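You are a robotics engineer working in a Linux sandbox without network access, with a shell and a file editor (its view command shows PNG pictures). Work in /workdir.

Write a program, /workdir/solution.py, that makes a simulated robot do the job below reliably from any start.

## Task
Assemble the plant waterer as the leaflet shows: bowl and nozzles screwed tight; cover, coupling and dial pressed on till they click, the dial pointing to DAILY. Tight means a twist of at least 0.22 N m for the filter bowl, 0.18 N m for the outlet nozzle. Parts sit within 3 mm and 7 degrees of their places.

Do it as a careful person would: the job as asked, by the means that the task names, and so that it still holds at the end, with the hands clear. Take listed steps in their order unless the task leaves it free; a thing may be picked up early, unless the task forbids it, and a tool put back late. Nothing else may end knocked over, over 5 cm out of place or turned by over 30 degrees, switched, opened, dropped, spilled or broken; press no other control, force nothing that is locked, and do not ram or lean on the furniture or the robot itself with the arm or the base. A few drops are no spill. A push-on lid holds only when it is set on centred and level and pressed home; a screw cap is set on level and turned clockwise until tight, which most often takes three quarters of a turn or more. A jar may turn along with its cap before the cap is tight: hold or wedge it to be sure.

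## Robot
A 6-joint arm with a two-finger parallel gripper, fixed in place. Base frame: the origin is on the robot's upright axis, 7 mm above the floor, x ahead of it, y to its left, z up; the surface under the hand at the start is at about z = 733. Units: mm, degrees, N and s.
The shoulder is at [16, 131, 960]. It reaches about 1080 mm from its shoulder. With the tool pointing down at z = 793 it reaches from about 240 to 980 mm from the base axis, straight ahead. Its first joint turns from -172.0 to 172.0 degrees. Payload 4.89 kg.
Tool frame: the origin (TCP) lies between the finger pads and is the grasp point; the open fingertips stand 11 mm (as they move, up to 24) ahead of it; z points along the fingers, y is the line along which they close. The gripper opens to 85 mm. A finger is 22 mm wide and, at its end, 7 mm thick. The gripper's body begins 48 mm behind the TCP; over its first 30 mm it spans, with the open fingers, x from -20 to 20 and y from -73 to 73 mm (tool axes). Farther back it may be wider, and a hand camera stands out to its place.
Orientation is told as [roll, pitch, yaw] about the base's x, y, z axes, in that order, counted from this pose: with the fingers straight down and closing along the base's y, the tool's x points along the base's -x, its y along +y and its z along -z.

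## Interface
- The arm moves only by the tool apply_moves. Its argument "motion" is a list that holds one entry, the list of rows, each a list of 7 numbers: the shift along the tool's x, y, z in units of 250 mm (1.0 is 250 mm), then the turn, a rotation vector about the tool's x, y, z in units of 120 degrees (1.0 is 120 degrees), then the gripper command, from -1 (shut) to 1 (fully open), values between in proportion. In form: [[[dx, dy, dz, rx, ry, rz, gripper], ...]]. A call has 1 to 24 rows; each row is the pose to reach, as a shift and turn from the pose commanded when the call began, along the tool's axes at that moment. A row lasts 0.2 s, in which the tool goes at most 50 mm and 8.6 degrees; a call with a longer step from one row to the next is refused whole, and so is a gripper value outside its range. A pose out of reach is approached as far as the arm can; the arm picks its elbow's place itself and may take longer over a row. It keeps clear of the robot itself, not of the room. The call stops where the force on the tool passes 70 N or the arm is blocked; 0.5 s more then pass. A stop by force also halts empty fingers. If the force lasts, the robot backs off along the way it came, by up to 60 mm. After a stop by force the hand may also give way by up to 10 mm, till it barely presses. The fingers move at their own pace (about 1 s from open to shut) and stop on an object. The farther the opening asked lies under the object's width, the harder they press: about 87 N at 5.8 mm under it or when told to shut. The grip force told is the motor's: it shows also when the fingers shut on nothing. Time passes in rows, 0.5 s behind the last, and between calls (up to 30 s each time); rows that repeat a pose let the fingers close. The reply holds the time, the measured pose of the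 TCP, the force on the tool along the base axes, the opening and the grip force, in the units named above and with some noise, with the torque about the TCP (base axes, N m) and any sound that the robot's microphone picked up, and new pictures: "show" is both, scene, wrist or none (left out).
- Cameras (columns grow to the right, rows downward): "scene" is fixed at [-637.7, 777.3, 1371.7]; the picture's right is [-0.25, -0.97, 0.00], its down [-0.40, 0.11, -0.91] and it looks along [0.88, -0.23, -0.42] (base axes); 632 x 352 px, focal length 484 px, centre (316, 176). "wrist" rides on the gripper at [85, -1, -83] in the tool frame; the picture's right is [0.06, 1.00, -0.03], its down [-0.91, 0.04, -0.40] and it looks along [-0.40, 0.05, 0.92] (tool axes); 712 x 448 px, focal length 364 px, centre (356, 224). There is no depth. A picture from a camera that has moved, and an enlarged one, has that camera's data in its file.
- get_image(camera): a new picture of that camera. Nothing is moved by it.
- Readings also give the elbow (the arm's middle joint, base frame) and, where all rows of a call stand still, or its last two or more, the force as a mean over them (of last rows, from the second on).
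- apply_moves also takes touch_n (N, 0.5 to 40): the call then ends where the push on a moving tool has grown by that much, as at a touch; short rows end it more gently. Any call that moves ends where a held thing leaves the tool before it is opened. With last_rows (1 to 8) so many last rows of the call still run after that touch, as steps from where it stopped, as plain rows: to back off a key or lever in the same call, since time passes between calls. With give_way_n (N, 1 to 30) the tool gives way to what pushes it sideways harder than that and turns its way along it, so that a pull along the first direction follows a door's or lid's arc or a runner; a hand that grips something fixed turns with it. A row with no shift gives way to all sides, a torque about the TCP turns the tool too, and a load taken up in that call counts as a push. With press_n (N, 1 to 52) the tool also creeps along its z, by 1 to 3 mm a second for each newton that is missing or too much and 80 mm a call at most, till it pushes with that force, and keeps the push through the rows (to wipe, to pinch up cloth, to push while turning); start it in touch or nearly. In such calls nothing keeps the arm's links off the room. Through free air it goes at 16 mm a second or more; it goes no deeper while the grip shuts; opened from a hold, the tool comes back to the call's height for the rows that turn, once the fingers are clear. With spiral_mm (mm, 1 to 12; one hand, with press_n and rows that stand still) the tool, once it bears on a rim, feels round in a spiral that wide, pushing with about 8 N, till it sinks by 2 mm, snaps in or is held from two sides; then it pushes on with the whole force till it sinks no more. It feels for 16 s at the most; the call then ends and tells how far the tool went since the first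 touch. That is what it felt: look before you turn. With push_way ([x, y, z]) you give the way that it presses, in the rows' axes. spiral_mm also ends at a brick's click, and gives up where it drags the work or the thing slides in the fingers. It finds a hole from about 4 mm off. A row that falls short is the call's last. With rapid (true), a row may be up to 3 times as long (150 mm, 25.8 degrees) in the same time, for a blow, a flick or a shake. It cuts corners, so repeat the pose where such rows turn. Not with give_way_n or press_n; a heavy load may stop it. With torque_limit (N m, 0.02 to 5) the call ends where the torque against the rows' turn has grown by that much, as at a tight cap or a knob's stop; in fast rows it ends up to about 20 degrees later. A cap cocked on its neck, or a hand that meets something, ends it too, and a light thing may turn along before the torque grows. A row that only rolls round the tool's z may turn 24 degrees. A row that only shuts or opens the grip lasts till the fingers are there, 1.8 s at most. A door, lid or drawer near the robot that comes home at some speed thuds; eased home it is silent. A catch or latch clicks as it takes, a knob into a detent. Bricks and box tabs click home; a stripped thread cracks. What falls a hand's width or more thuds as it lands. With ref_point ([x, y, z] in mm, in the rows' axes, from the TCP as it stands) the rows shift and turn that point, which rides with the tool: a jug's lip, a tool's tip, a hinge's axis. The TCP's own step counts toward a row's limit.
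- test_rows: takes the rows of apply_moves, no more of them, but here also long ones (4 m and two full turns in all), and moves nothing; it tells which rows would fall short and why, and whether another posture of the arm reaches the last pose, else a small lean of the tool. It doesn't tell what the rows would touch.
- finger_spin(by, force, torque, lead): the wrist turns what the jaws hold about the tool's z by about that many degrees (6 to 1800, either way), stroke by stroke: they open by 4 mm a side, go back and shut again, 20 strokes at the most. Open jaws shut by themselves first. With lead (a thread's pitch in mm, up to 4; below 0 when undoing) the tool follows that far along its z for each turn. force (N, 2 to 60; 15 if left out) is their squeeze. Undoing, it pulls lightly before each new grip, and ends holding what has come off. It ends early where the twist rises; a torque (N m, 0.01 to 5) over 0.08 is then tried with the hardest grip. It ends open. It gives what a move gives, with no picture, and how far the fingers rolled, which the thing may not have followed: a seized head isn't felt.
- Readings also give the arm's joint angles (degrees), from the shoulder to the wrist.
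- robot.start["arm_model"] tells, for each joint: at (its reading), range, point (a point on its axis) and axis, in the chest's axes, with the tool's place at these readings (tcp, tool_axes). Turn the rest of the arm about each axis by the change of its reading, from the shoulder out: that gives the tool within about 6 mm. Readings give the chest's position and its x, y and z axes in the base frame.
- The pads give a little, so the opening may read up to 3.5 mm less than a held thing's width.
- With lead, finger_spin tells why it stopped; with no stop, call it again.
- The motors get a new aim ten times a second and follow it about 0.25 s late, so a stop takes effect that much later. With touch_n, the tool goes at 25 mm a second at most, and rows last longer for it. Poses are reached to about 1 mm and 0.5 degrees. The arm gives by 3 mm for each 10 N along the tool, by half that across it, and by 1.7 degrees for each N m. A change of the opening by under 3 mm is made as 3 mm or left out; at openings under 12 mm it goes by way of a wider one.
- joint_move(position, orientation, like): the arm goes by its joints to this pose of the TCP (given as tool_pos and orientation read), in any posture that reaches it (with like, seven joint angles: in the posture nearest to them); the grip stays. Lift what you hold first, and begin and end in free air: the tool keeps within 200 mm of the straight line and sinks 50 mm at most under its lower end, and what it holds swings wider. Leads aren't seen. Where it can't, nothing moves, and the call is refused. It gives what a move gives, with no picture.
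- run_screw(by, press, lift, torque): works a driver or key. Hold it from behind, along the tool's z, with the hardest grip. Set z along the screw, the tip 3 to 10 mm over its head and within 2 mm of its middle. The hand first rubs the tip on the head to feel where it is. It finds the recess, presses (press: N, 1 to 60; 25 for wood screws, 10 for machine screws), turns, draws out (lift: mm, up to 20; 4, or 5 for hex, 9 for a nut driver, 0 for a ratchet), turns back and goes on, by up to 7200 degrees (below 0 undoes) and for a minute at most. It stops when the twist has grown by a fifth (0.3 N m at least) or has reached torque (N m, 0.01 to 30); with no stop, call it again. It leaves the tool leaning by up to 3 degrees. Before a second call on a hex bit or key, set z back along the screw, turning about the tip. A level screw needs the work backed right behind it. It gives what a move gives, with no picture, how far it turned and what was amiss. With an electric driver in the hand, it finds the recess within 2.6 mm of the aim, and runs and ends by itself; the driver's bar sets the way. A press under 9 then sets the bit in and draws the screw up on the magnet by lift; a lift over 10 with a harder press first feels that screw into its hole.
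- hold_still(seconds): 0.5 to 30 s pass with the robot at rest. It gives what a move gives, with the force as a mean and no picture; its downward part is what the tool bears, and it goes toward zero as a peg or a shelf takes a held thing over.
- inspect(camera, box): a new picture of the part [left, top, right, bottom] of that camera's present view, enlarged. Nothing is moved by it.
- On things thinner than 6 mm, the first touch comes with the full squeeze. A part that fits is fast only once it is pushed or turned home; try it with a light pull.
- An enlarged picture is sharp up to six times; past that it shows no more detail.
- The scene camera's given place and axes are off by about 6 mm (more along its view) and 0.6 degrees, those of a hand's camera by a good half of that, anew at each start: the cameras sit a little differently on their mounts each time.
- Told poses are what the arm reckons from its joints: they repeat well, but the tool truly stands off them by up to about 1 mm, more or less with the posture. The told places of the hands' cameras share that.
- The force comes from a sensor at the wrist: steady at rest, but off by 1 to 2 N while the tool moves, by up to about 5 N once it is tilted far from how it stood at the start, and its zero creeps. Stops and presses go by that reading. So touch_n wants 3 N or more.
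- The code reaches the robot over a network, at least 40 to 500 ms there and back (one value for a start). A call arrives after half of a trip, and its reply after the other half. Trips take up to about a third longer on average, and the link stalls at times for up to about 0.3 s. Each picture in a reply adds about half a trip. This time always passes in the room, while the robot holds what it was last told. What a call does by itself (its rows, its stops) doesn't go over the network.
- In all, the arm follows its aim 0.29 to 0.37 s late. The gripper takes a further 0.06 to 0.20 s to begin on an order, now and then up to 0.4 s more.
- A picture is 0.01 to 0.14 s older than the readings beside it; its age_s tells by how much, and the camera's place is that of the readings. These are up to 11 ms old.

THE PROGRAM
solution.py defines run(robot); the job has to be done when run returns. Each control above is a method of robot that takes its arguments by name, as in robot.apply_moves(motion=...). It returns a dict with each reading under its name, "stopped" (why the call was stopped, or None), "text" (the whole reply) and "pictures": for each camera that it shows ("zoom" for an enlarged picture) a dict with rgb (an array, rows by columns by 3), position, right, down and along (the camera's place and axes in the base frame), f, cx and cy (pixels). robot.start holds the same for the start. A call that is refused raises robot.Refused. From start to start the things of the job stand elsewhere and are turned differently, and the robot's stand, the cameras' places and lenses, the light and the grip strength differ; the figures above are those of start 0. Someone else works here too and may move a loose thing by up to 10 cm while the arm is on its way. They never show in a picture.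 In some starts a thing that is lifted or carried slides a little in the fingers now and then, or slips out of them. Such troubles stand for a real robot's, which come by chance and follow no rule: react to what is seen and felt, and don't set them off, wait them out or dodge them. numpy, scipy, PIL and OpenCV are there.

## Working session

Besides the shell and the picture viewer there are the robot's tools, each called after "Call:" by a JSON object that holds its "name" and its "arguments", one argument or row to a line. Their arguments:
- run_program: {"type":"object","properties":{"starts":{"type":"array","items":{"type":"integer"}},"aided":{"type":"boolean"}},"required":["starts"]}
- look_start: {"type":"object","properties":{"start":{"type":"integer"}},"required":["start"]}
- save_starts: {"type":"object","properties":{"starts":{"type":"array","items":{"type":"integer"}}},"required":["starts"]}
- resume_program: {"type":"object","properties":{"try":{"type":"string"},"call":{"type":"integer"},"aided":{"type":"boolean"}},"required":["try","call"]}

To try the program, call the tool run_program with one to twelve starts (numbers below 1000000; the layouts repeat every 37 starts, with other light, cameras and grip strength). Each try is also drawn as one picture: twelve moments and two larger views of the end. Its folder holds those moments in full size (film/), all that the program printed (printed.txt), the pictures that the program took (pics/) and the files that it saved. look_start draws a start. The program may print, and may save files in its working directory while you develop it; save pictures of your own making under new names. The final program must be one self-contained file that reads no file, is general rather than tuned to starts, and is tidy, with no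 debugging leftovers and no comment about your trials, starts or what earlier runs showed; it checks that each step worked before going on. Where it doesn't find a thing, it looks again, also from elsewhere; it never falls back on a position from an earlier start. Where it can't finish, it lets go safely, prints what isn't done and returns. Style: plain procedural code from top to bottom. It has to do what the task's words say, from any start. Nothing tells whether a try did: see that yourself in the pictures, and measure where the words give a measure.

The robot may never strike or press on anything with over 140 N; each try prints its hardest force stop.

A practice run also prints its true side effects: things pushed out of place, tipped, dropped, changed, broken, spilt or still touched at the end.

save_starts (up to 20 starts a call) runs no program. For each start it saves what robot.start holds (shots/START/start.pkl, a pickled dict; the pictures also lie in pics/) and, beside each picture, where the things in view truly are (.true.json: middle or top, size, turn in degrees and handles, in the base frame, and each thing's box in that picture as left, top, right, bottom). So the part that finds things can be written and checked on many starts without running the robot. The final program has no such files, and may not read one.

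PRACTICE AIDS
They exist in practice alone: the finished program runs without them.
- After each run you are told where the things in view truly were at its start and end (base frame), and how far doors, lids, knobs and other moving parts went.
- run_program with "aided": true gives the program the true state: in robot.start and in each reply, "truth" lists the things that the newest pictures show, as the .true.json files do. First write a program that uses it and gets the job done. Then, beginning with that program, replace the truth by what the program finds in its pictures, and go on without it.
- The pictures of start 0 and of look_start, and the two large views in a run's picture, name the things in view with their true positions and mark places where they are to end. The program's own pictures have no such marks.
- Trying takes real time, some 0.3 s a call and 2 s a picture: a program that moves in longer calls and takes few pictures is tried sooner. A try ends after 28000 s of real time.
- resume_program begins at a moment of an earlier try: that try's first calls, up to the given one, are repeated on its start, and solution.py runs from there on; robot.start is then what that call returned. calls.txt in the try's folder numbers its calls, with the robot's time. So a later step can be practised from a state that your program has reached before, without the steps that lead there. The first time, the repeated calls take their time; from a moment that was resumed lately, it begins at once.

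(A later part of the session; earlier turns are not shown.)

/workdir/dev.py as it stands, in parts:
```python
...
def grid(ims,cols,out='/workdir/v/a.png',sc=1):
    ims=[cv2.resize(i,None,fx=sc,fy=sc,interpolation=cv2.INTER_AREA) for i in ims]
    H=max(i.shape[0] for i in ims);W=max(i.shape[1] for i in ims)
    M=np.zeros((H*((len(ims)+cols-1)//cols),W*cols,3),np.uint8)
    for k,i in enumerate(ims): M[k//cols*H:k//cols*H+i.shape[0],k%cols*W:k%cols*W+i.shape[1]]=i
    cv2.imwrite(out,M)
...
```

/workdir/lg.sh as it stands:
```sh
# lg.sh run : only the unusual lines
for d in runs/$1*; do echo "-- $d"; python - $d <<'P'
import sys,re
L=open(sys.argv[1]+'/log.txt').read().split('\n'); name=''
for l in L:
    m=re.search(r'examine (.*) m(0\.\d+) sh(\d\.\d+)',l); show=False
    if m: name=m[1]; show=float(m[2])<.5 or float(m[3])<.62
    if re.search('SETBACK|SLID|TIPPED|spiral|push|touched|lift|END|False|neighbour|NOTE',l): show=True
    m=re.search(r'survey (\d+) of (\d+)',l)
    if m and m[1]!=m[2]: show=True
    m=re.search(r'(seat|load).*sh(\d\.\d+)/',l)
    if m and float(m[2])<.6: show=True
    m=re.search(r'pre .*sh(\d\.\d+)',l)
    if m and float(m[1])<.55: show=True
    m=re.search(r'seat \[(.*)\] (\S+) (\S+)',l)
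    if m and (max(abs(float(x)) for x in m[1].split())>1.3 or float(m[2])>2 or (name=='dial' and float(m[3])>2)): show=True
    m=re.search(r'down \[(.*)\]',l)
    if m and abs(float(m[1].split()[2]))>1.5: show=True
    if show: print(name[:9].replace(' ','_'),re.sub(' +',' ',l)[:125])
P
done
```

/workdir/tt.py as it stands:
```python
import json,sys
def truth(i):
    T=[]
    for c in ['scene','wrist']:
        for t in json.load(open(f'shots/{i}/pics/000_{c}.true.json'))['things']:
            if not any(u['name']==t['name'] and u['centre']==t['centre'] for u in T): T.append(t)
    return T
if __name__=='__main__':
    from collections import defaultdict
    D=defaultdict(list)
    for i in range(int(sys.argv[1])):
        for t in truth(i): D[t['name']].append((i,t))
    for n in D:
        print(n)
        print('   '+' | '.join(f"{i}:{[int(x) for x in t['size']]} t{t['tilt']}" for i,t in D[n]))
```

Call:
{"name": "run_program", "arguments": {
  "starts": [0,1,2,3,4,5,6,7,8,9,10,11]
}}

```text
start 0: the program ran to its end; ended at 580 s after 256 calls; force stops 0; side effects: none; picture: runs/021_start0/film.png
truly, at the start (base frame, mm): filter seal middle [412.0, 618.0, 754.0], turned -49.0 degrees; filter screen middle [948.0, 225.0, 758.0], turned 31.0 degrees; timer battery middle [293.0, 435.0, 758.0], turned 11.0 degrees; timer battery middle [347.0, 700.0, 764.0], turned -49.0 degrees; blue dripper middle [508.0, 395.0, 743.0], turned -148.0 degrees; red dripper middle [548.0, 693.0, 743.0], turned 65.0 degrees; yellow dripper middle [633.0, 476.0, 743.0], turned -7.0 degrees; white dripper middle [517.0, 778.0, 743.0], turned -15.0 degrees; filter bowl middle [886.0, 282.0, 754.0], turned -28.0 degrees; battery cover middle [788.0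, 350.0, 751.0], turned -53.0 degrees; timer dial middle [842.0, 54.0, 742.0], turned 101.0 degrees; hose coupling middle [188.0, 722.0, 748.0], turned 5.0 degrees; outlet nozzle middle [649.0, 542.0, 746.0], turned -61.0 degrees; outlet nozzle middle [917.0, 119.0, 746.0], turned 136.0 degrees; outlet nozzle middle [696.0, 419.0, 746.0], turned -58.0 degrees; outlet nozzle middle [520.0, 269.0, 746.0], turned 114.0 degrees
truly, at the end (base frame, mm): filter seal middle [411.0, 618.0, 754.0], turned -47.0 degrees; filter screen middle [948.0, 225.0, 758.0], turned 31.0 degrees; timer battery middle [293.0, 435.0, 758.0], turned 11.0 degrees; timer battery middle [347.0, 700.0, 764.0], turned -49.0 degrees; blue dripper middle [508.0, 395.0, 743.0], turned -148.0 degrees; red dripper middle [548.0, 693.0, 743.0], turned 65.0 degrees; yellow dripper middle [633.0, 476.0, 743.0], turned -7.0 degrees; white dripper middle [517.0, 778.0, 743.0], turned -15.0 degrees; filter bowl middle [886.0, 282.0, 754.0], turned -28.0 degrees; battery cover middle [788.0, 350.0, 751.0], turned -53.0 degrees; timer dial middle [842.0, 54.0, 742.0], turned 101.0 degrees; hose coupling middle [188.0, 722.0, 748.0], turned 5.0 degrees; outlet nozzle middle [649.0, 542.0, 746.0], turned -61.0 degrees; outlet nozzle middle [917.0, 119.0, 746.0], turned 136.0 degrees; outlet nozzle middle [696.0, 419.0, 746.0], turned -58.0 degrees; outlet nozzle middle [520.0, 269.0, 746.0], turned 114.0 degrees
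Setback: the seal did not come along
Setback: the fingers have missed the seal
Setback: the fingers have missed the seal
Setback: the fingers have missed the seal
Setback: the fingers have missed the seal
Not fitted: seal, screen, bowl, battery, battery, cover, blue dripper, red dripper, yellow dripper, white dripper, nozzle, nozzle, nozzle, nozzle, dial, coupling

start 1: the program ran to its end; ended at 605 s after 247 calls; force stops 0; side effects: none; picture: runs/021_start1/film.png
truly, at the start (base frame, mm): filter seal middle [157.0, 675.0, 759.0], turned 91.0 degrees; filter screen middle [559.0, 285.0, 762.0], turned 140.0 degrees; timer battery middle [167.0, 830.0, 763.0], turned 154.0 degrees; timer battery middle [130.0, 771.0, 768.0], turned -62.0 degrees; blue dripper middle [266.0, 445.0, 749.0], turned 98.0 degrees; red dripper middle [122.0, 490.0, 749.0], turned 75.0 degrees; yellow dripper middle [84.0, 528.0, 749.0], turned -137.0 degrees; white dripper middle [262.0, 751.0, 749.0], turned 74.0 degrees; filter bowl middle [185.0, 537.0, 759.0], turned -16.0 degrees; battery cover middle [461.0, 259.0, 756.0], turned -168.0 degrees; timer dial middle [580.0, 135.0, 747.0], turned -42.0 degrees; hose coupling middle [424.0, 621.0, 753.0], turned -162.0 degrees; outlet nozzle middle [376.0, 752.0, 751.0], turned -93.0 degrees; outlet nozzle middle [700.0, 391.0, 751.0], turned -9.0 degrees; outlet nozzle middle [540.0, 568.0, 751.0], turned 113.0 degrees; outlet nozzle middle [772.0, 327.0, 751.0], turned 34.0 degrees
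truly, at the end (base frame, mm): filter seal middle [157.0, 674.0, 759.0], turned 94.0 degrees; filter screen middle [559.0, 285.0, 762.0], turned 140.0 degrees; timer battery middle [167.0, 830.0, 763.0], turned 154.0 degrees; timer battery middle [131.0, 770.0, 768.0], turned -62.0 degrees; blue dripper middle [266.0, 445.0, 749.0], turned 98.0 degrees; red dripper middle [122.0, 490.0, 749.0], turned 75.0 degrees; yellow dripper middle [84.0, 528.0, 749.0], turned -137.0 degrees; white dripper middle [262.0, 751.0, 749.0], turned 74.0 degrees; filter bowl middle [185.0, 537.0, 759.0], turned -16.0 degrees; battery cover middle [461.0, 259.0, 756.0], turned -168.0 degrees; timer dial middle [580.0, 135.0, 747.0], turned -42.0 degrees; hose coupling middle [424.0, 621.0, 753.0], turned -162.0 degrees; outlet nozzle middle [376.0, 752.0, 751.0], turned -93.0 degrees; outlet nozzle middle [700.0, 391.0, 751.0], turned -9.0 degrees; outlet nozzle middle [540.0, 568.0, 751.0], turned 113.0 degrees; outlet nozzle middle [772.0, 327.0, 751.0], turned 34.0 degrees
Setback: the fingers have missed the seal
Setback: the fingers have missed the seal
Setback: the fingers have missed the seal
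Setback: the fingers have missed the seal
Setback: the fingers have missed the seal
Not fitted: seal, screen, bowl, battery, battery, cover, blue dripper, red dripper, yellow dripper, white dripper, nozzle, nozzle, nozzle, nozzle, dial, coupling

start 2: the program ran to its end; ended at 2210 s after 905 calls; force stops 1, the hardest at 70 N; side effects: none; picture: runs/021_start2/film.png
truly, at the start (base frame, mm): filter seal middle [494.0, 675.0, 756.0], turned 84.0 degrees; filter screen middle [669.0, -1.0, 759.0], turned 180.0 degrees; timer battery middle [317.0, 837.0, 760.0], turned -91.0 degrees; timer battery middle [511.0, 778.0, 766.0], turned 40.0 degrees; blue dripper middle [385.0, 496.0, 745.0], turned -146.0 degrees; red dripper middle [397.0, 483.0, 745.0], turned -146.0 degrees; yellow dripper middle [231.0, 496.0, 745.0], turned 160.0 degrees; white dripper middle [576.0, 535.0, 745.0], turned 49.0 degrees; filter bowl middle [450.0, 395.0, 756.0], turned -52.0 degrees; battery cover middle [648.0, 409.0, 753.0], turned 137.0 degrees; timer dial middle [605.0, 456.0, 744.0], turned -153.0 degrees; hose coupling middle [884.0, 67.0, 750.0], turned 66.0 degrees; outlet nozzle middle [494.0, 321.0, 748.0], turned 148.0 degrees; outlet nozzle middle [827.0, 358.0, 748.0], turned -171.0 degrees; outlet nozzle middle [601.0, 669.0, 748.0], turned 70.0 degrees; outlet nozzle middle [865.0, 248.0, 748.0], turned 74.0 degrees
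truly, at the end (base frame, mm): filter seal middle [433.0, 532.0, 775.0], turned 38.0 degrees; filter bowl middle [433.0, 532.0, 810.0], turned -155.0 degrees; battery cover middle [480.0, 475.0, 808.0], turned -50.0 degrees; timer dial middle [516.0, 431.0, 783.0], turned -50.0 degrees; hose coupling middle [395.0, 577.0, 802.0], turned 21.0 degrees; outlet nozzle middle [646.0, 275.0, 794.0], turned -47.0 degrees; outlet nozzle middle [581.0, 353.0, 794.0], turned -49.0 degrees; outlet nozzle middle [613.0, 314.0, 794.0], turned -64.0 degrees; outlet nozzle middle [548.0, 392.0, 794.0], turned 115.0 degrees; parts block middle [470.0, 724.0, 748.0], turned -96.0 degrees
Setback: the nozzle is not where it was
The waterer is assembled.

start 3: the program ran to its end; ended at 507 s after 268 calls; force stops 0; side effects: none; picture: runs/021_start3/film.png
truly, at the start (base frame, mm): filter seal middle [384.0, 751.0, 759.0], turned 139.0 degrees; filter screen middle [528.0, 273.0, 762.0], turned -164.0 degrees; timer battery middle [329.0, 509.0, 762.0], turned -130.0 degrees; timer battery middle [306.0, 817.0, 768.0], turned 100.0 degrees; blue dripper middle [543.0, 880.0, 748.0], turned 136.0 degrees; red dripper middle [513.0, 790.0, 748.0], turned -24.0 degrees; yellow dripper middle [494.0, 401.0, 748.0], turned 14.0 degrees; white dripper middle [528.0, 666.0, 748.0], turned -119.0 degrees; filter bowl middle [673.0, 175.0, 758.0], turned -85.0 degrees; battery cover middle [624.0, 609.0, 756.0], turned -120.0 degrees; timer dial middle [893.0, 161.0, 747.0], turned -38.0 degrees; hose coupling middle [217.0, 649.0, 752.0], turned -106.0 degrees; outlet nozzle middle [684.0, 577.0, 751.0], turned -106.0 degrees; outlet nozzle middle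 [630.0, 849.0, 751.0], turned 45.0 degrees; outlet nozzle middle [729.0, 477.0, 751.0], turned -40.0 degrees; outlet nozzle middle [840.0, 195.0, 751.0], turned 111.0 degrees
truly, at the end (base frame, mm): filter seal middle [385.0, 751.0, 759.0], turned 138.0 degrees; filter screen middle [528.0, 273.0, 762.0], turned -164.0 degrees; timer battery middle [329.0, 509.0, 762.0], turned -130.0 degrees; timer battery middle [306.0, 817.0, 768.0], turned 100.0 degrees; blue dripper middle [543.0, 880.0, 748.0], turned 136.0 degrees; red dripper middle [513.0, 790.0, 748.0], turned -24.0 degrees; yellow dripper middle [494.0, 401.0, 748.0], turned 14.0 degrees; white dripper middle [528.0, 666.0, 748.0], turned -119.0 degrees; filter bowl middle [673.0, 175.0, 758.0], turned -85.0 degrees; battery cover middle [624.0, 609.0, 756.0], turned -120.0 degrees; timer dial middle [893.0, 161.0, 747.0], turned -38.0 degrees; hose coupling middle [217.0, 649.0, 752.0], turned -106.0 degrees; outlet nozzle middle [684.0, 577.0, 751.0], turned -106.0 degrees; outlet nozzle middle [630.0, 849.0, 751.0], turned 45.0 degrees; outlet nozzle middle [729.0, 477.0, 751.0], turned -40.0 degrees; outlet nozzle middle [840.0, 195.0, 751.0], turned 111.0 degrees
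Setback: the fingers have missed the seal
Setback: the fingers have missed the seal
Setback: the fingers have missed the seal
Setback: the fingers have missed the seal
Setback: the fingers have missed the seal
Not fitted: seal, screen, bowl, battery, battery, cover, blue dripper, red dripper, yellow dripper, white dripper, nozzle, nozzle, nozzle, nozzle, dial, coupling

start 4: the program ran to its end; ended at 715 s after 249 calls; force stops 0; side effects: none; picture: runs/021_start4/film.png
truly, at the start (base frame, mm): filter seal middle [358.0, 712.0, 763.0], turned -41.0 degrees; filter screen middle [857.0, 30.0, 767.0], turned 162.0 degrees; timer battery middle [241.0, 650.0, 767.0], turned 33.0 degrees; timer battery middle [303.0, 795.0, 772.0], turned -131.0 degrees; blue dripper middle [143.0, 640.0, 753.0], turned 89.0 degrees; red dripper middle [317.0, 510.0, 753.0], turned 84.0 degrees; yellow dripper middle [379.0, 413.0, 753.0], turned -19.0 degrees; white dripper middle [224.0, 682.0, 753.0], turned -99.0 degrees; filter bowl middle [408.0, 78.0, 763.0], turned 38.0 degrees; battery cover middle [668.0, 409.0, 761.0], turned -178.0 degrees; timer dial middle [742.0, 421.0, 752.0], turned -59.0 degrees; hose coupling middle [616.0, 487.0, 757.0], turned -100.0 degrees; outlet nozzle middle [559.0, 582.0, 755.0], turned 10.0 degrees; outlet nozzle middle [484.0, 543.0, 755.0], turned -128.0 degrees; outlet nozzle middle [511.0, 156.0, 755.0], turned 79.0 degrees; outlet nozzle middle [827.0, 199.0, 755.0], turned 51.0 degrees
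truly, at the end (base frame, mm): filter seal middle [351.0, 720.0, 761.0], turned 113.0 degrees; filter screen middle [857.0, 30.0, 767.0], turned 162.0 degrees; timer battery middle [241.0, 650.0, 767.0], turned 33.0 degrees; timer battery middle [303.0, 795.0, 772.0], turned -131.0 degrees; blue dripper middle [143.0, 640.0, 753.0], turned 89.0 degrees; red dripper middle [317.0, 510.0, 753.0], turned 84.0 degrees; yellow dripper middle [379.0, 413.0, 753.0], turned -19.0 degrees; white dripper middle [224.0, 682.0, 753.0], turned -99.0 degrees; filter bowl middle [408.0, 78.0, 763.0], turned 38.0 degrees; battery cover middle [668.0, 409.0, 761.0], turned -178.0 degrees; timer dial middle [742.0, 421.0, 752.0], turned -59.0 degrees; hose coupling middle [616.0, 487.0, 757.0], turned -100.0 degrees; outlet nozzle middle [559.0, 582.0, 755.0], turned 10.0 degrees; outlet nozzle middle [484.0, 543.0, 755.0], turned -128.0 degrees; outlet nozzle middle [511.0, 156.0, 755.0], turned 79.0 degrees; outlet nozzle middle [827.0, 199.0, 755.0], turned 51.0 degrees
Setback: the seal did not come along
Setback: the fingers can't get at the seal
Setback: the fingers can't get at the seal
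Setback: the fingers can't get at the seal
Setback: the fingers can't get at the seal
Not fitted: seal, screen, bowl, battery, battery, cover, blue dripper, red dripper, yellow dripper, white dripper, nozzle, nozzle, nozzle, nozzle, dial, coupling

start 5: the program ran to its end; ended at 669 s after 289 calls; force stops 0; side effects: none; picture: runs/021_start5/film.png
truly, at the start (base frame, mm): filter seal middle [437.0, 801.0, 757.0], turned -60.0 degrees; filter screen middle [769.0, 201.0, 760.0], turned -178.0 degrees; timer battery middle [303.0, 703.0, 760.0], turned -51.0 degrees; timer battery middle [390.0, 894.0, 766.0], turned -60.0 degrees; blue dripper middle [630.0, 831.0, 746.0], turned -45.0 degrees; red dripper middle [474.0, 705.0, 746.0], turned 146.0 degrees; yellow dripper middle [403.0, 566.0, 746.0], turned 24.0 degrees; white dripper middle [523.0, 739.0, 746.0], turned -131.0 degrees; filter bowl middle [581.0, 251.0, 756.0], turned -77.0 degrees; battery cover middle [477.0, 391.0, 754.0], turned 62.0 degrees; timer dial middle [701.0, 519.0, 744.0], turned -155.0 degrees; hose coupling middle [524.0, 850.0, 750.0], turned 65.0 degrees; outlet nozzle middle [644.0, 687.0, 748.0], turned 109.0 degrees; outlet nozzle middle [567.0, 787.0, 748.0], turned 60.0 degrees; outlet nozzle middle [631.0, 615.0, 748.0], turned -104.0 degrees; outlet nozzle middle [728.0, 420.0, 748.0], turned -51.0 degrees
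truly, at the end (base frame, mm): filter seal middle [443.0, 794.0, 754.0], turned -47.0 degrees; filter screen middle [769.0, 201.0, 760.0], turned -178.0 degrees; timer battery middle [303.0, 703.0, 760.0], turned -51.0 degrees; timer battery middle [389.0, 896.0, 766.0], turned -60.0 degrees; blue dripper middle [630.0, 831.0, 746.0], turned -45.0 degrees; red dripper middle [286.0, 573.0, 746.0], turned 57.0 degrees; yellow dripper middle [403.0, 566.0, 746.0], turned 24.0 degrees; white dripper middle [523.0, 739.0, 746.0], turned -131.0 degrees; filter bowl middle [581.0, 251.0, 756.0], turned -77.0 degrees; battery cover middle [477.0, 391.0, 754.0], turned 62.0 degrees; timer dial middle [701.0, 519.0, 744.0], turned -155.0 degrees; hose coupling middle [524.0, 850.0, 750.0], turned 65.0 degrees; outlet nozzle middle [644.0, 687.0, 748.0], turned 109.0 degrees; outlet nozzle middle [567.0, 787.0, 748.0], turned 60.0 degrees; outlet nozzle middle [631.0, 615.0, 748.0], turned -104.0 degrees; outlet nozzle middle [728.0, 420.0, 748.0], turned -51.0 degrees
Setback: the fingers have missed the seal
Setback: the fingers have missed the seal
Setback: the fingers have missed the seal
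Setback: the fingers have missed the seal
Setback: the fingers have missed the seal
Not fitted: seal, screen, bowl, battery, battery, cover, blue dripper, red dripper, yellow dripper, white dripper, nozzle, nozzle, nozzle, nozzle, dial, coupling

start 6: the program ran to its end; ended at 481 s after 251 calls; force stops 0; side effects: none; picture: runs/021_start6/film.png
truly, at the start (base frame, mm): filter seal middle [196.0, 768.0, 770.0], turned -13.0 degrees; filter screen middle [513.0, 520.0, 773.0], turned -89.0 degrees; timer battery middle [202.0, 536.0, 774.0], turned 106.0 degrees; timer battery middle [97.0, 795.0, 779.0], turned -13.0 degrees; blue dripper middle [285.0, 775.0, 759.0], turned -29.0 degrees; red dripper middle [238.0, 582.0, 759.0], turned 158.0 degrees; yellow dripper middle [438.0, 726.0, 759.0], turned -95.0 degrees; white dripper middle [383.0, 659.0, 759.0], turned -84.0 degrees; filter bowl middle [433.0, 265.0, 770.0], turned 170.0 degrees; battery cover middle [553.0, 192.0, 767.0], turned -118.0 degrees; timer dial middle [621.0, 501.0, 758.0], turned -51.0 degrees; hose coupling middle [286.0, 462.0, 764.0], turned 130.0 degrees; outlet nozzle middle [449.0, 543.0, 762.0], turned 169.0 degrees; outlet nozzle middle [523.0, 691.0, 762.0], turned -95.0 degrees; outlet nozzle middle [634.0, 225.0, 762.0], turned 64.0 degrees; outlet nozzle middle [676.0, 526.0, 762.0], turned 135.0 degrees
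truly, at the end (base frame, mm): filter seal middle [196.0, 768.0, 770.0], turned -13.0 degrees; filter screen middle [513.0, 520.0, 773.0], turned -89.0 degrees; timer battery middle [202.0, 536.0, 774.0], turned 106.0 degrees; timer battery middle [97.0, 795.0, 779.0], turned -13.0 degrees; blue dripper middle [285.0, 775.0, 759.0], turned -29.0 degrees; red dripper middle [238.0, 582.0, 759.0], turned 158.0 degrees; yellow dripper middle [438.0, 726.0, 759.0], turned -95.0 degrees; white dripper middle [383.0, 659.0, 759.0], turned -84.0 degrees; filter bowl middle [433.0, 265.0, 770.0], turned 170.0 degrees; battery cover middle [553.0, 192.0, 767.0], turned -118.0 degrees; timer dial middle [621.0, 501.0, 758.0], turned -51.0 degrees; hose coupling middle [286.0, 462.0, 764.0], turned 130.0 degrees; outlet nozzle middle [449.0, 543.0, 762.0], turned 169.0 degrees; outlet nozzle middle [523.0, 691.0, 762.0], turned -95.0 degrees; outlet nozzle middle [634.0, 225.0, 762.0], turned 64.0 degrees; outlet nozzle middle [676.0, 526.0, 762.0], turned 135.0 degrees
Setback: the fingers have missed the seal
Setback: the fingers have missed the seal
Setback: the fingers have missed the seal
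Setback: the fingers have missed the seal
Setback: the fingers have missed the seal
Not fitted: seal, screen, bowl, battery, battery, cover, blue dripper, red dripper, yellow dripper, white dripper, nozzle, nozzle, nozzle, nozzle, dial, coupling

start 7: the program ran to its end; ended at 558 s after 254 calls; force stops 0; side effects: none; picture: runs/021_start7/film.png
truly, at the start (base frame, mm): filter seal middle [210.0, 598.0, 758.0], turned -38.0 degrees; filter screen middle [551.0, 319.0, 761.0], turned 177.0 degrees; timer battery middle [395.0, 658.0, 761.0], turned -50.0 degrees; timer battery middle [135.0, 663.0, 767.0], turned -38.0 degrees; blue dripper middle [386.0, 727.0, 748.0], turned -47.0 degrees; red dripper middle [259.0, 877.0, 748.0], turned 28.0 degrees; yellow dripper middle [444.0, 646.0, 748.0], turned 138.0 degrees; white dripper middle [247.0, 451.0, 748.0], turned 123.0 degrees; filter bowl middle [825.0, 164.0, 758.0], turned -162.0 degrees; battery cover middle [878.0, 350.0, 755.0], turned 121.0 degrees; timer dial middle [804.0, 365.0, 746.0], turned 158.0 degrees; hose coupling middle [665.0, 469.0, 752.0], turned 112.0 degrees; outlet nozzle middle [459.0, 411.0, 750.0], turned -77.0 degrees; outlet nozzle middle [577.0, 556.0, 750.0], turned 94.0 degrees; outlet nozzle middle [507.0, 593.0, 750.0], turned -60.0 degrees; outlet nozzle middle [728.0, 401.0, 750.0], turned -66.0 degrees
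truly, at the end (base frame, mm): filter seal middle [211.0, 597.0, 758.0], turned -38.0 degrees; filter screen middle [551.0, 319.0, 761.0], turned 177.0 degrees; timer battery middle [395.0, 658.0, 761.0], turned -50.0 degrees; timer battery middle [135.0, 663.0, 767.0], turned -38.0 degrees; blue dripper middle [386.0, 727.0, 748.0], turned -47.0 degrees; red dripper middle [259.0, 877.0, 748.0], turned 28.0 degrees; yellow dripper middle [444.0, 646.0, 748.0], turned 138.0 degrees; white dripper middle [247.0, 451.0, 748.0], turned 123.0 degrees; filter bowl middle [825.0, 164.0, 758.0], turned -162.0 degrees; battery cover middle [878.0, 350.0, 755.0], turned 121.0 degrees; timer dial middle [804.0, 365.0, 746.0], turned 158.0 degrees; hose coupling middle [665.0, 469.0, 752.0], turned 112.0 degrees; outlet nozzle middle [459.0, 411.0, 750.0], turned -77.0 degrees; outlet nozzle middle [577.0, 556.0, 750.0], turned 94.0 degrees; outlet nozzle middle [507.0, 593.0, 750.0], turned -60.0 degrees; outlet nozzle middle [728.0, 401.0, 750.0], turned -66.0 degrees
Setback: the fingers have missed the seal
Setback: the fingers have missed the seal
Setback: the fingers have missed the seal
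Setback: the fingers have missed the seal
Setback: the fingers have missed the seal
Not fitted: seal, screen, bowl, battery, battery, cover, blue dripper, red dripper, yellow dripper, white dripper, nozzle, nozzle, nozzle, nozzle, dial, coupling

start 8: the program ran to its end; ended at 653 s after 257 calls; force stops 0; side effects: none; picture: runs/021_start8/film.png
truly, at the start (base frame, mm): filter seal middle [365.0, 801.0, 758.0], turned -31.0 degrees; filter screen middle [753.0, 230.0, 762.0], turned 75.0 degrees; timer battery middle [531.0, 754.0, 762.0], turned 7.0 degrees; timer battery middle [280.0, 859.0, 767.0], turned -149.0 degrees; blue dripper middle [389.0, 909.0, 748.0], turned -30.0 degrees; red dripper middle [171.0, 796.0, 748.0], turned -91.0 degrees; yellow dripper middle [366.0, 460.0, 748.0], turned -30.0 degrees; white dripper middle [290.0, 612.0, 748.0], turned -153.0 degrees; filter bowl middle [719.0, 332.0, 758.0], turned 162.0 degrees; battery cover middle [541.0, 604.0, 756.0], turned -133.0 degrees; timer dial middle [724.0, 559.0, 747.0], turned 139.0 degrees; hose coupling middle [432.0, 432.0, 752.0], turned 125.0 degrees; outlet nozzle middle [216.0, 544.0, 750.0], turned -145.0 degrees; outlet nozzle middle [611.0, 323.0, 750.0], turned -98.0 degrees; outlet nozzle middle [461.0, 615.0, 750.0], turned -11.0 degrees; outlet nozzle middle [552.0, 249.0, 750.0], turned 156.0 degrees
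truly, at the end (base frame, mm): filter seal middle [364.0, 801.0, 758.0], turned -32.0 degrees; filter screen middle [753.0, 230.0, 762.0], turned 75.0 degrees; timer battery middle [531.0, 754.0, 762.0], turned 7.0 degrees; timer battery middle [280.0, 859.0, 767.0], turned -149.0 degrees; blue dripper middle [389.0, 909.0, 748.0], turned -30.0 degrees; red dripper middle [171.0, 796.0, 748.0], turned -91.0 degrees; yellow dripper middle [366.0, 460.0, 748.0], turned -30.0 degrees; white dripper middle [290.0, 612.0, 748.0], turned -153.0 degrees; filter bowl middle [719.0, 332.0, 758.0], turned 162.0 degrees; battery cover middle [541.0, 604.0, 756.0], turned -133.0 degrees; timer dial middle [724.0, 559.0, 747.0], turned 139.0 degrees; hose coupling middle [432.0, 432.0, 752.0], turned 125.0 degrees; outlet nozzle middle [216.0, 544.0, 750.0], turned -145.0 degrees; outlet nozzle middle [611.0, 323.0, 750.0], turned -98.0 degrees; outlet nozzle middle [461.0, 615.0, 750.0], turned -11.0 degrees; outlet nozzle middle [552.0, 249.0, 750.0], turned 156.0 degrees
Setback: the fingers have missed the seal
Setback: the fingers have missed the seal
Setback: the fingers have missed the seal
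Setback: the fingers have missed the seal
Setback: the fingers have missed the seal
Not fitted: seal, screen, bowl, battery, battery, cover, blue dripper, red dripper, yellow dripper, white dripper, nozzle, nozzle, nozzle, nozzle, dial, coupling

start 9: the program ran to its end; ended at 637 s after 279 calls; force stops 0; side effects: none; picture: runs/021_start9/film.png
truly, at the start (base frame, mm): filter seal middle [388.0, 529.0, 756.0], turned -76.0 degrees; filter screen middle [778.0, 383.0, 759.0], turned 88.0 degrees; timer battery middle [367.0, 821.0, 760.0], turned -61.0 degrees; timer battery middle [340.0, 623.0, 766.0], turned 167.0 degrees; blue dripper middle [492.0, 653.0, 745.0], turned -2.0 degrees; red dripper middle [606.0, 552.0, 745.0], turned -163.0 degrees; yellow dripper middle [548.0, 682.0, 745.0], turned -47.0 degrees; white dripper middle [387.0, 771.0, 745.0], turned -87.0 degrees; filter bowl middle [990.0, 226.0, 755.0], turned -110.0 degrees; battery cover middle [944.0, 40.0, 753.0], turned 166.0 degrees; timer dial middle [646.0, 117.0, 743.0], turned 161.0 degrees; hose coupling middle [820.0, 466.0, 749.0], turned -34.0 degrees; outlet nozzle middle [716.0, 608.0, 747.0], turned 89.0 degrees; outlet nozzle middle [741.0, 542.0, 747.0], turned -150.0 degrees; outlet nozzle middle [551.0, 422.0, 748.0], turned 170.0 degrees; outlet nozzle middle [808.0, 56.0, 747.0], turned -27.0 degrees
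truly, at the end (base frame, mm): filter seal middle [571.0, 492.0, 780.0], turned -89.0 degrees; filter screen middle [778.0, 383.0, 759.0], turned 88.0 degrees; timer battery middle [367.0, 821.0, 760.0], turned -61.0 degrees; timer battery middle [340.0, 623.0, 766.0], turned 167.0 degrees; blue dripper middle [492.0, 653.0, 745.0], turned -2.0 degrees; red dripper middle [606.0, 552.0, 745.0], turned -163.0 degrees; yellow dripper middle [548.0, 682.0, 745.0], turned -47.0 degrees; white dripper middle [387.0, 771.0, 745.0], turned -87.0 degrees; filter bowl middle [990.0, 226.0, 755.0], turned -110.0 degrees; battery cover middle [944.0, 40.0, 753.0], turned 166.0 degrees; timer dial middle [646.0, 117.0, 743.0], turned 161.0 degrees; hose coupling middle [820.0, 466.0, 749.0], turned -34.0 degrees; outlet nozzle middle [716.0, 608.0, 747.0], turned 89.0 degrees; outlet nozzle middle [741.0, 542.0, 747.0], turned -150.0 degrees; outlet nozzle middle [551.0, 422.0, 748.0], turned 170.0 degrees; outlet nozzle middle [808.0, 56.0, 747.0], turned -27.0 degrees
Setback: the fingers have missed the seal
Setback: the seal has slipped out of the fingers
Setback: the seal did not come along
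Setback: the arm was stopped on its way: stopped in row 3: the held thing left the tool; the commanded pose is now the measured one
Setback: the seal can't be seen from near by
Not fitted: seal, screen, bowl, battery, battery, cover, blue dripper, red dripper, yellow dripper, white dripper, nozzle, nozzle, nozzle, nozzle, dial, coupling

start 10: the program ran to its end; ended at 682 s after 287 calls; force stops 0; side effects: none; picture: runs/021_start10/film.png
truly, at the start (base frame, mm): filter seal middle [299.0, 713.0, 750.0], turned -40.0 degrees; filter screen middle [792.0, 364.0, 753.0], turned 40.0 degrees; timer battery middle [199.0, 461.0, 754.0], turned -109.0 degrees; timer battery middle [226.0, 780.0, 759.0], turned -40.0 degrees; blue dripper middle [457.0, 592.0, 740.0], turned 109.0 degrees; red dripper middle [242.0, 576.0, 740.0], turned -153.0 degrees; yellow dripper middle [391.0, 318.0, 740.0], turned -137.0 degrees; white dripper middle [294.0, 848.0, 740.0], turned -20.0 degrees; filter bowl middle [794.0, 134.0, 750.0], turned -121.0 degrees; battery cover middle [636.0, -66.0, 747.0], turned -154.0 degrees; hose coupling middle [631.0, 440.0, 744.0], turned -110.0 degrees; outlet nozzle middle [512.0, 190.0, 742.0], turned 160.0 degrees; outlet nozzle middle [922.0, 326.0, 742.0], turned 111.0 degrees; outlet nozzle middle [564.0, 496.0, 742.0], turned 172.0 degrees; outlet nozzle middle [570.0, 151.0, 742.0], turned -3.0 degrees; parts block middle [248.0, 719.0, 742.0], turned -40.0 degrees
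truly, at the end (base frame, mm): filter seal middle [286.0, 724.0, 746.0], turned -40.0 degrees; filter screen middle [792.0, 364.0, 753.0], turned 40.0 degrees; timer battery middle [199.0, 461.0, 754.0], turned -109.0 degrees; timer battery middle [226.0, 780.0, 759.0], turned -40.0 degrees; blue dripper middle [457.0, 592.0, 740.0], turned 109.0 degrees; red dripper middle [242.0, 576.0, 740.0], turned -153.0 degrees; yellow dripper middle [391.0, 318.0, 740.0], turned -137.0 degrees; white dripper middle [306.0, 389.0, 740.0], turned 42.0 degrees; filter bowl middle [794.0, 134.0, 750.0], turned -121.0 degrees; battery cover middle [636.0, -66.0, 747.0], turned -154.0 degrees; hose coupling middle [631.0, 440.0, 744.0], turned -110.0 degrees; outlet nozzle middle [512.0, 190.0, 742.0], turned 160.0 degrees; outlet nozzle middle [922.0, 326.0, 742.0], turned 111.0 degrees; outlet nozzle middle [564.0, 496.0, 742.0], turned 172.0 degrees; outlet nozzle middle [570.0, 151.0, 742.0], turned -3.0 degrees; parts block middle [248.0, 719.0, 742.0], turned -40.0 degrees
Setback: the fingers have missed the seal
Setback: the fingers have missed the seal
Setback: the seal did not come along
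Setback: the fingers can't get at the seal
Setback: the fingers can't get at the seal
Not fitted: seal, screen, bowl, battery, battery, cover, blue dripper, red dripper, yellow dripper, white dripper, nozzle, nozzle, nozzle, nozzle, dial, coupling

start 11: the program ran to its end; ended at 526 s after 247 calls; force stops 0; side effects: none; picture: runs/021_start11/film.png
truly, at the start (base frame, mm): filter seal middle [232.0, 735.0, 755.0], turned 128.0 degrees; filter screen middle [642.0, 235.0, 759.0], turned 97.0 degrees; timer battery middle [454.0, 513.0, 759.0], turned 1.0 degrees; timer battery middle [177.0, 818.0, 764.0], turned 19.0 degrees; blue dripper middle [171.0, 496.0, 745.0], turned 66.0 degrees; red dripper middle [358.0, 760.0, 745.0], turned -84.0 degrees; yellow dripper middle [196.0, 564.0, 745.0], turned 158.0 degrees; white dripper middle [165.0, 621.0, 745.0], turned 22.0 degrees; filter bowl middle [776.0, 170.0, 755.0], turned -100.0 degrees; battery cover middle [801.0, 448.0, 752.0], turned 169.0 degrees; timer dial middle [566.0, 211.0, 744.0], turned 75.0 degrees; hose coupling middle [553.0, 642.0, 749.0], turned 106.0 degrees; outlet nozzle middle [368.0, 344.0, 747.0], turned -90.0 degrees; outlet nozzle middle [700.0, 470.0, 747.0], turned 115.0 degrees; outlet nozzle middle [729.0, 265.0, 747.0], turned -90.0 degrees; outlet nozzle middle [896.0, 254.0, 747.0], turned 137.0 degrees
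truly, at the end (base frame, mm): filter seal middle [230.0, 736.0, 755.0], turned 129.0 degrees; filter screen middle [642.0, 235.0, 759.0], turned 97.0 degrees; timer battery middle [454.0, 513.0, 759.0], turned 1.0 degrees; timer battery middle [177.0, 818.0, 764.0], turned 19.0 degrees; blue dripper middle [171.0, 496.0, 745.0], turned 66.0 degrees; red dripper middle [358.0, 760.0, 745.0], turned -84.0 degrees; yellow dripper middle [196.0, 564.0, 745.0], turned 158.0 degrees; white dripper middle [165.0, 621.0, 745.0], turned 22.0 degrees; filter bowl middle [776.0, 170.0, 755.0], turned -100.0 degrees; battery cover middle [801.0, 448.0, 752.0], turned 169.0 degrees; timer dial middle [566.0, 211.0, 744.0], turned 75.0 degrees; hose coupling middle [553.0, 642.0, 749.0], turned 106.0 degrees; outlet nozzle middle [368.0, 344.0, 747.0], turned -90.0 degrees; outlet nozzle middle [700.0, 470.0, 747.0], turned 115.0 degrees; outlet nozzle middle [729.0, 265.0, 747.0], turned -90.0 degrees; outlet nozzle middle [896.0, 254.0, 747.0], turned 137.0 degrees
Setback: the fingers have missed the seal
Setback: the fingers have missed the seal
Setback: the fingers have missed the seal
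Setback: the fingers have missed the seal
Setback: the fingers have missed the seal
Not fitted: seal, screen, bowl, battery, battery, cover, blue dripper, red dripper, yellow dripper, white dripper, nozzle, nozzle, nozzle, nozzle, dial, coupling
```

```bash
cd /workdir && for i in 0 1 2 3 4 5 6 7 8 9 10 11; do echo "$i: $(grep -E ' grip | lift |touched' runs/021_start$i/log.txt | head -4 | sed -E 's/^[0-9c]+ +//; s/err.*F/F/; s/ s[0-9.]+$//; s/ +/ /g' | tr '\n' ';' | cut -c1-190)"; done; sed -n 74,79p runs/021_start0/trace.txt | cut -c1-200
```

```text
0: grip w-1.7 f3/3 F [-0.2 -1.2 1.4];lift [-0.4 -0.2 44.3] [-0.4 0.2 -1.5] -1.722011945238485 1.5;grip w-1.2 f2/2 F [-0.8 -0.6 -0.5];grip w-1.7 f1/1 F [-0.1 -0.8 1.0];
1: grip w-2.0 f2/2 F [-0.1 -0.3 1.4];grip w-1.7 f2/2 F [0.0 -0.3 1.1];grip w-1.2 f1/1 F [0.4 -0.3 1.3];grip w-0.9 f1/1 F [-0.5 0.3 1.9];
2: grip w0.1 f7/7 F [-0.7 0.5 1.2];grip w-0.2 f25/50 F [-1.3 0.3 1.1];grip w-0.8 f24/50 F [-0.2 0.4 0.9];grip w-0.5 f25/50 F [-0.7 0.1 0.4];
3: grip w-4.3 f3/3 F [-0.7 0.1 0.1];grip w-1.1 f2/2 F [-0.2 -0.1 1.0];grip w-1.9 f2/2 F [0.4 0.3 1.8];grip w-1.5 f1/1 F [-0.1 0.2 1.7];
4: grip w-1.9 f3/3 F [-0.3 -0.2 0.6];lift [-0.1 -0.3 44.9] [-0.2 -0.6 -0.1] -1.8905399083355512 1.9;
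5: grip w-2.4 f2/2 F [-0.2 -0.4 2.3];grip w-0.2 f43/42 F [-0.5 -0.5 1.4];grip w-2.4 f0/0 F [0.7 -1.8 1.8];grip w-2.0 f0/0 F [0.8 -1.3 2.0];
6: grip w-3.3 f2/2 F [-0.2 0.2 0.4];grip w-3.6 f0/0 F [0.3 0.2 0.3];grip w-1.5 f1/1 F [0.5 -0.1 0.9];grip w-1.3 f1/1 F [-0.1 0.4 0.0];
7: grip w-1.6 f1/1 F [0.9 0.0 1.6];grip w-1.6 f1/1 F [0.4 0.1 0.6];grip w-1.3 f0/0 F [0.6 -0.4 0.4];grip w-3.9 f1/1 F [-0.4 -0.7 1.0];
8: grip w-4.3 f3/3 F [-0.1 0.4 0.1];grip w-0.9 f2/2 F [0.0 1.1 1.1];grip w-4.3 f3/3 F [0.4 0.8 0.4];grip w-0.9 f2/2 F [0.2 1.3 2.1];
9: grip w-0.6 f2/2 F [0.0 0.8 2.0];grip w-0.9 f3/3 F [-0.5 0.3 2.5];grip w-0.9 f3/3 F [0.6 0.5 1.2];lift [-0.1 -0.3 45.1] [-0.3 0.7 -0.1] -0.9465367168080832 2.0;
10: grip w-1.1 f2/2 F [-0.5 -0.1 1.3];grip w-1.1 f2/2 F [-0.4 0.1 2.0];grip w-1.1 f3/3 F [-0.4 -0.4 1.0];lift [0.7 0.1 44.8] [-0.4 -0.3 -0.4] -1.05874412962784 1.9;
11: grip w-1.2 f2/2 F [0.1 -0.2 2.3];grip w-1.2 f2/2 F [-0.2 -0.3 1.7];grip w-1.5 f2/2 F [0.0 0.5 0.4];grip w-1.2 f2/2 F [-0.6 -0.3 1.4];
74 inspect  
75 apply_moves  5 [411.7, 618.6, 816.9] [0.2, 0.2, 36.7] [-0.2, -0.2, -0.9] [0.02, -0.02, 0.0] 49.2 0.0 
76 apply_moves  5 [412.3, 617.3, 816.8] [0.2, 0.2, 36.7] [-0.6, -0.6, -0.1] [0.07, -0.07, 0.0] 49.2 0.1 
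77 apply_moves  5 [411.7, 618.3, 816.8] [0.2, 0.2, 36.7] [-0.7, -0.4, -0.4] [0.02, -0.1, 0.01] 49.2 0.1 
78 apply_moves {'touch_n': 4.0} 21 [411.8, 618.1, 771.4] [0.2, 0.2, 36.7] [0.0, -1.4, -0.1] [0.19, -0.01, 0.0] 49.2 0.1 mean force: [-0.25, -1.18, -0.21]
79 apply_moves  3 [411.8, 618.1, 771.7] [0.2, 0.2, 36.7] [-0.2, -1.2, 1.4] [0.16, -0.01, 0.01] 27.6 2.7 mean force: [-0.38, -1.1, 0.66]
```

```bash
cd /workdir && cut -c1-130 runs/021_start9/log.txt | sed -E 's/ +/ /g'; grep -h " lift " runs/021_start{0,4,10}/log.txt | cut -c1-8
```

```text
28c62 survey 17 of 17
32c70 examine seal m0.83 sh0.93 [0.1 0.1 0.7] z 19.1 tilt 0
33c74 pick lean0 hold9 low-4.5 play10 c4.7+0.8+0.0 roll-0 pre [0.0 0.1 -0.0] sh0.90
33c76 grip w-0.6 f2/2 err [-1.1 -0.4 0.1] F [0.0 0.8 2.0] s0.3
33c78 SETBACK the fingers have missed the seal
43c105 survey 17 of 17
47c113 examine seal m0.83 sh0.90 [0.1 -0.5 -0.4] z 18.7 tilt 0
48c117 pick lean0 hold9 low-4.5 play10 c4.7+0.1+0.0 roll0 pre [0.0 0.0 0.0] sh0.88
48c120 grip w-0.9 f3/3 err [0.2 0.0 0.4] F [-0.5 0.3 2.5] s0.1
48c123 SETBACK the seal has slipped out of the fingers
58c150 survey 17 of 17
62c158 examine seal m0.59 sh0.86 [-0.3 -0.6 4.0] z 0.3 tilt 10
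63c163 pick lean10 hold6 low-3.3 play10 c8.0+0.1+0.0 roll-0 pre [0.2 -0.1 -0.0] sh0.90
63c165 grip w-0.9 f3/3 err [-0.4 -0.4 3.3] F [0.6 0.5 1.2] s0.3
63c166 lift [-0.1 -0.3 45.1] [-0.3 0.7 -0.1] -0.9465367168080832 2.0
64c169 SETBACK the seal did not come along
74c196 survey 17 of 17
78c204 examine seal m0.61 sh0.72 [0.1 0.4 -2.9] z 1.7 tilt 5
79c209 pick lean10 hold6 low-2.6 play10 c8.8+2.7+0.0 roll-1 pre [-0.2 0.3 0.0] sh0.74
79c211 grip w-2.6 f5/5 err [-0.9 -0.3 3.4] F [-2.3 0.5 5.7] s0.1
80c228 centre [-0.3 0.1 0.7] 42.61800999121191
81c239 centre [0.1 -0.3 1.0] 42.61800999121191
82c245 seal [0.1 0.1 9.6] 35.8 s0.2
82c246 press [0.4 0.4 8.7] [-2.4 -1.2 12.0]
82c247 press [0.3 0.4 8.3] [-2.3 -1.2 23.9]
82c248 press [0.8 0.2 7.9] [-4.1 -3.4 35.4]
82c249 press [0.6 -0.2 6.7] [-9.1 -8.1 47.1]
82c251 SETBACK the arm was stopped on its way: stopped in row 3: the held thing left the tool; the commanded pose is now the measu
92c278 survey 17 of 17
92c278 SETBACK the seal can't be seen from near by
92c279 END wall 731 cpu 98
32c80   
32c78   
62c160  
```

```bash
cd /workdir && cat > sm.py <<'P'
# sm.py run cols size start:view ...  : brightened whole pictures
exec(open('dev.py').read())
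ims=[]; S=int(sys.argv[3])
for a in sys.argv[4:]:
    i,n=a.split(':'); p=pickle.load(open(f'runs/{sys.argv[1]}_start{i}/v{int(n):03}.pkl','rb')); im=p['rgb'][:,:,::-1].astype(np.float32)
    h,w=im.shape[:2]
    if p['point'] is not None: im=im[:,(w-h)//2:(w+h)//2]
    im=np.clip(255*(im/200)**0.6,0,255).astype(np.uint8); im=cv2.resize(im,(S*im.shape[1]//h,S),interpolation=cv2.INTER_AREA)
    cv2.putText(im,a,(5,20),0,.6,(0,255,255),2); ims.append(im)
grid(ims,int(sys.argv[2]))
P
python sm.py 021 4 280 0:33 4:33 10:63 9:64 9:62 9:80 9:81 9:82; sed -n 119,123p runs/021_start9/trace.txt | cut -c1-220
```

```text
119 apply_moves {'touch_n': 4.0} 21 [387.9, 528.0, 772.2] [0.1, -0.4, 17.9] [0.3, 0.2, 0.8] [-0.04, 0.05, 0.01] 50.1 0.0 mean force: [0.34, 0.19, 0.95]
120 apply_moves  3 [388.1, 528.2, 773.0] [0.4, 0.0, 17.9] [-0.5, 0.3, 2.5] [-0.01, -0.03, 0.0] 28.9 3.1 mean force: [-0.3, 0.41, 1.96]
121 apply_moves  8 [388.0, 527.9, 817.3] [0.4, 0.0, 17.9] [-0.7, 0.2, -0.3] [-0.04, -0.09, -0.01] 28.9 2.9 mean force: [-0.69, 0.23, 0.0]
122 apply_moves  4 [387.7, 527.7, 842.8] [0.4, 0.0, 17.9] [-0.5, 0.3, -0.2] [-0.06, -0.06, -0.01] 28.9 2.8 mean force: [-0.44, 0.34, 0.15]
123 apply_moves  12 [570.8, 492.5, 843.5] [0.0, -0.2, -49.9] [-0.8, 0.8, 1.1] [-0.13, -0.11, -0.01] 28.9 2.5 mean force: [-0.26, 0.62, 0.67]
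```

View /workdir/v/a.png

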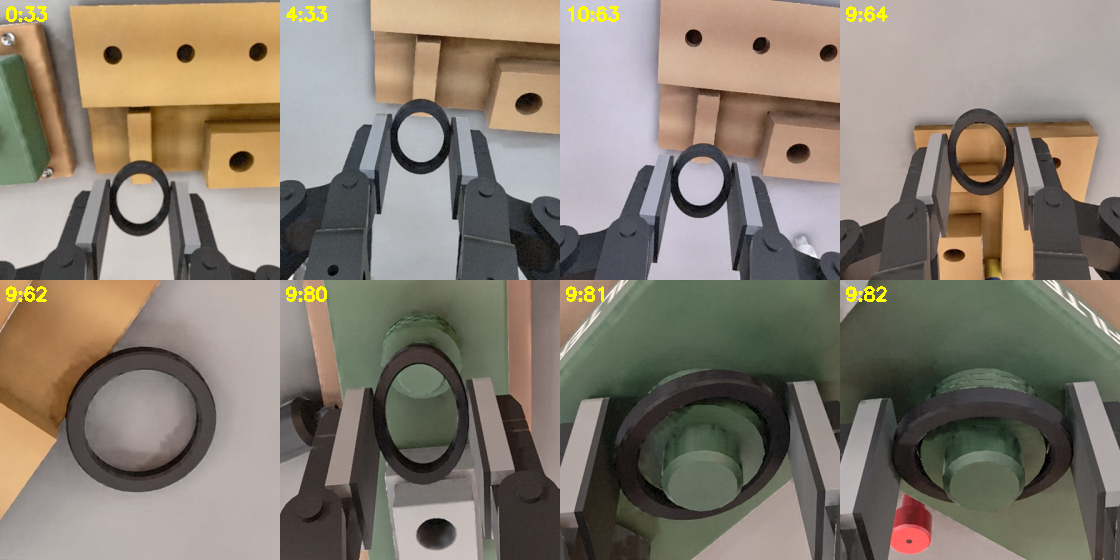

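```bash
cd /workdir && for r in 018_start0 018_start5 018_start7 018_start9 021_start2 017_start0 016_start0; do echo "$r: $(grep -E '  seal |   press|  centre' runs/$r/log.txt | sed -E 's/^[0-9c]+ +//; s/ +/ /g; s/centre.*/C/; s/seal \[\S+ \S+ (\S+)\].*/| T\1/; s/press \[\S+ \S+ (\S+)\] \[\S+ \S+ (\S+)\]/\1@\2/' | tr '\n' ' ')"; done; sh lg.sh 021_start2; grep -E " top | click " runs/021_start2/log.txt; grep -n "stopped in" runs/021_start2/trace.txt | grep -v "as was asked" | cut -c1-300
```

```text
018_start0: 
018_start5: C C | T11.4 4.9@8.7 1.0@24.8 | T1.5 
018_start7: C C | T5.6 1.6@10.4 | T11.2 8.7@11.7 0.4@23.0 
018_start9: C C | T7.0 0.4@12.2 | T0.6 
021_start2: C C | T11.4 9.4@11.0 0.1@21.2 | T0.2 
017_start0: C C | T0.7 | T0.6 
016_start0: press False [-0.2 0.3 7.1] [-1.3 -1.9 6.8] [0.0 0.1 -0.0] 34.4 press False [-0.2 0.0 6.2] [-2.9 -2.5 14.7] [-0.1 0.1 -0.1] 34.8 press False [-0.3 0.1 5.5] [-4.7 -4.3 23.9] [-0.1 0.3 -0.0] 35.2 press False [-0.5 0.6 -1.2] [-8.3 -5.7 33.1] [-0.3 0.1 -0.0] 35.2 press False [-0.5 0.9 -1.4] [-11.2 -7.9 49.8] [-0.5 0.2 -0.0] 36.0 
-- runs/021_start2
bowl 59c215 spiral [0.0 0.3 8.8] [0.1 0.8 0.9]
cover 86c321 home False [0.1 0.5 1.8]
white_dri 134c500 neighbour nozzle 0.41
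nozzle 135c505 pick lean90 hold20 low-2.1 play4 c2.2+0.0+0.0 roll-0 pre [0.1 0.0 0.0] sh0.00
nozzle 135c505 SETBACK the nozzle is not where it was
dial 218c817 home False [0.3 -0.1 1.8]
coupling 233c889 home False [0.4 0.1 1.7]
coupling 235c905 END wall 1663 cpu 95
86c327   top [-0.4 -0.5 2.2]
86c329   click True 25 [-0.4 -0.4 0.7] [-6.6 -4.5 26.4]
218c825   top [0.0 0.3 1.6]
218c827   click True 25 [-1.2 -0.5 0.1] [-10.9 -4.6 26.0]
233c894   top [0.2 0.2 1.7]
233c896   click True 25 [-1.3 -0.9 0.0] [-9.7 -8.5 24.2]
109:109 apply_moves  8 [433.6, 532.5, 800.5] [0.0, -0.1, 84.9] [-1.0, -0.3, 1.0] [-0.04, -0.15, 0.01] 32.6 0.0 stops so far: 1, the hardest at 70 N | stopped in row 3: the force on the tool passed its limit at 70 N (the readings are from after the stop); the commanded pose is now the measured one
215:215 apply_moves {'press_n': 9, 'push_way': [-0.0034906514152237326, -0.0017453177327606355, 0.9999923845803573], 'spiral_mm': 4} 8 [432.9, 532.0, 844.4] [0.1, 0.2, -50.4] [0.1, 0.8, 0.9] [0.02, -0.13, 0.03] 40.6 50.1 mean force: [-2.23, -1.14, 7.36] | the tool went since the first touch: [0.0, 0
328:328 apply_moves {'press_n': 12, 'push_way': [0.0017453283658983088, -0.0, 0.9999984769132875]} 8 [479.2, 475.0, 851.3] [0.0, -0.1, -50.3] [-1.6, -0.7, 0.3] [0.09, -0.22, 0.02] 0.0 1.1 stops so far: 1, the hardest at 70 N | stopped in row 1: the held thing left the tool; the commanded pose is now
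331:331 apply_moves  6 [479.3, 475.1, 864.5] [0.0, -0.1, -50.3] [-1.1, -0.5, -0.2] [0.04, -0.17, -0.01] 3.8 0.1 stops so far: 1, the hardest at 70 N | stopped in row 3: the held thing left the tool; the commanded pose is now the measured one
828:828 apply_moves {'press_n': 2, 'push_way': [2.168404344971009e-19, -0.003490651415223732, 0.9999939076577904]} 8 [516.0, 432.0, 816.3] [0.2, 0.0, -50.2] [-0.7, 0.4, 0.2] [0.03, -0.14, -0.02] 4.8 0.0 mean force: [-4.72, -1.61, 8.11] | stops so far: 1, the hardest at 70 N | stopped in row 6: the h
897:897 apply_moves {'press_n': 2, 'push_way': [-0.005235963831419579, 0.0017453044413689102, 0.9999847691815926]} 8 [395.5, 576.6, 850.6] [0.0, 0.3, 130.0] [-2.1, 0.4, 1.2] [0.03, -0.28, -0.01] 3.5 0.1 mean force: [-6.1, -3.85, 10.65] | stops so far: 1, the hardest at 70 N | stopped in row 5: the h
```

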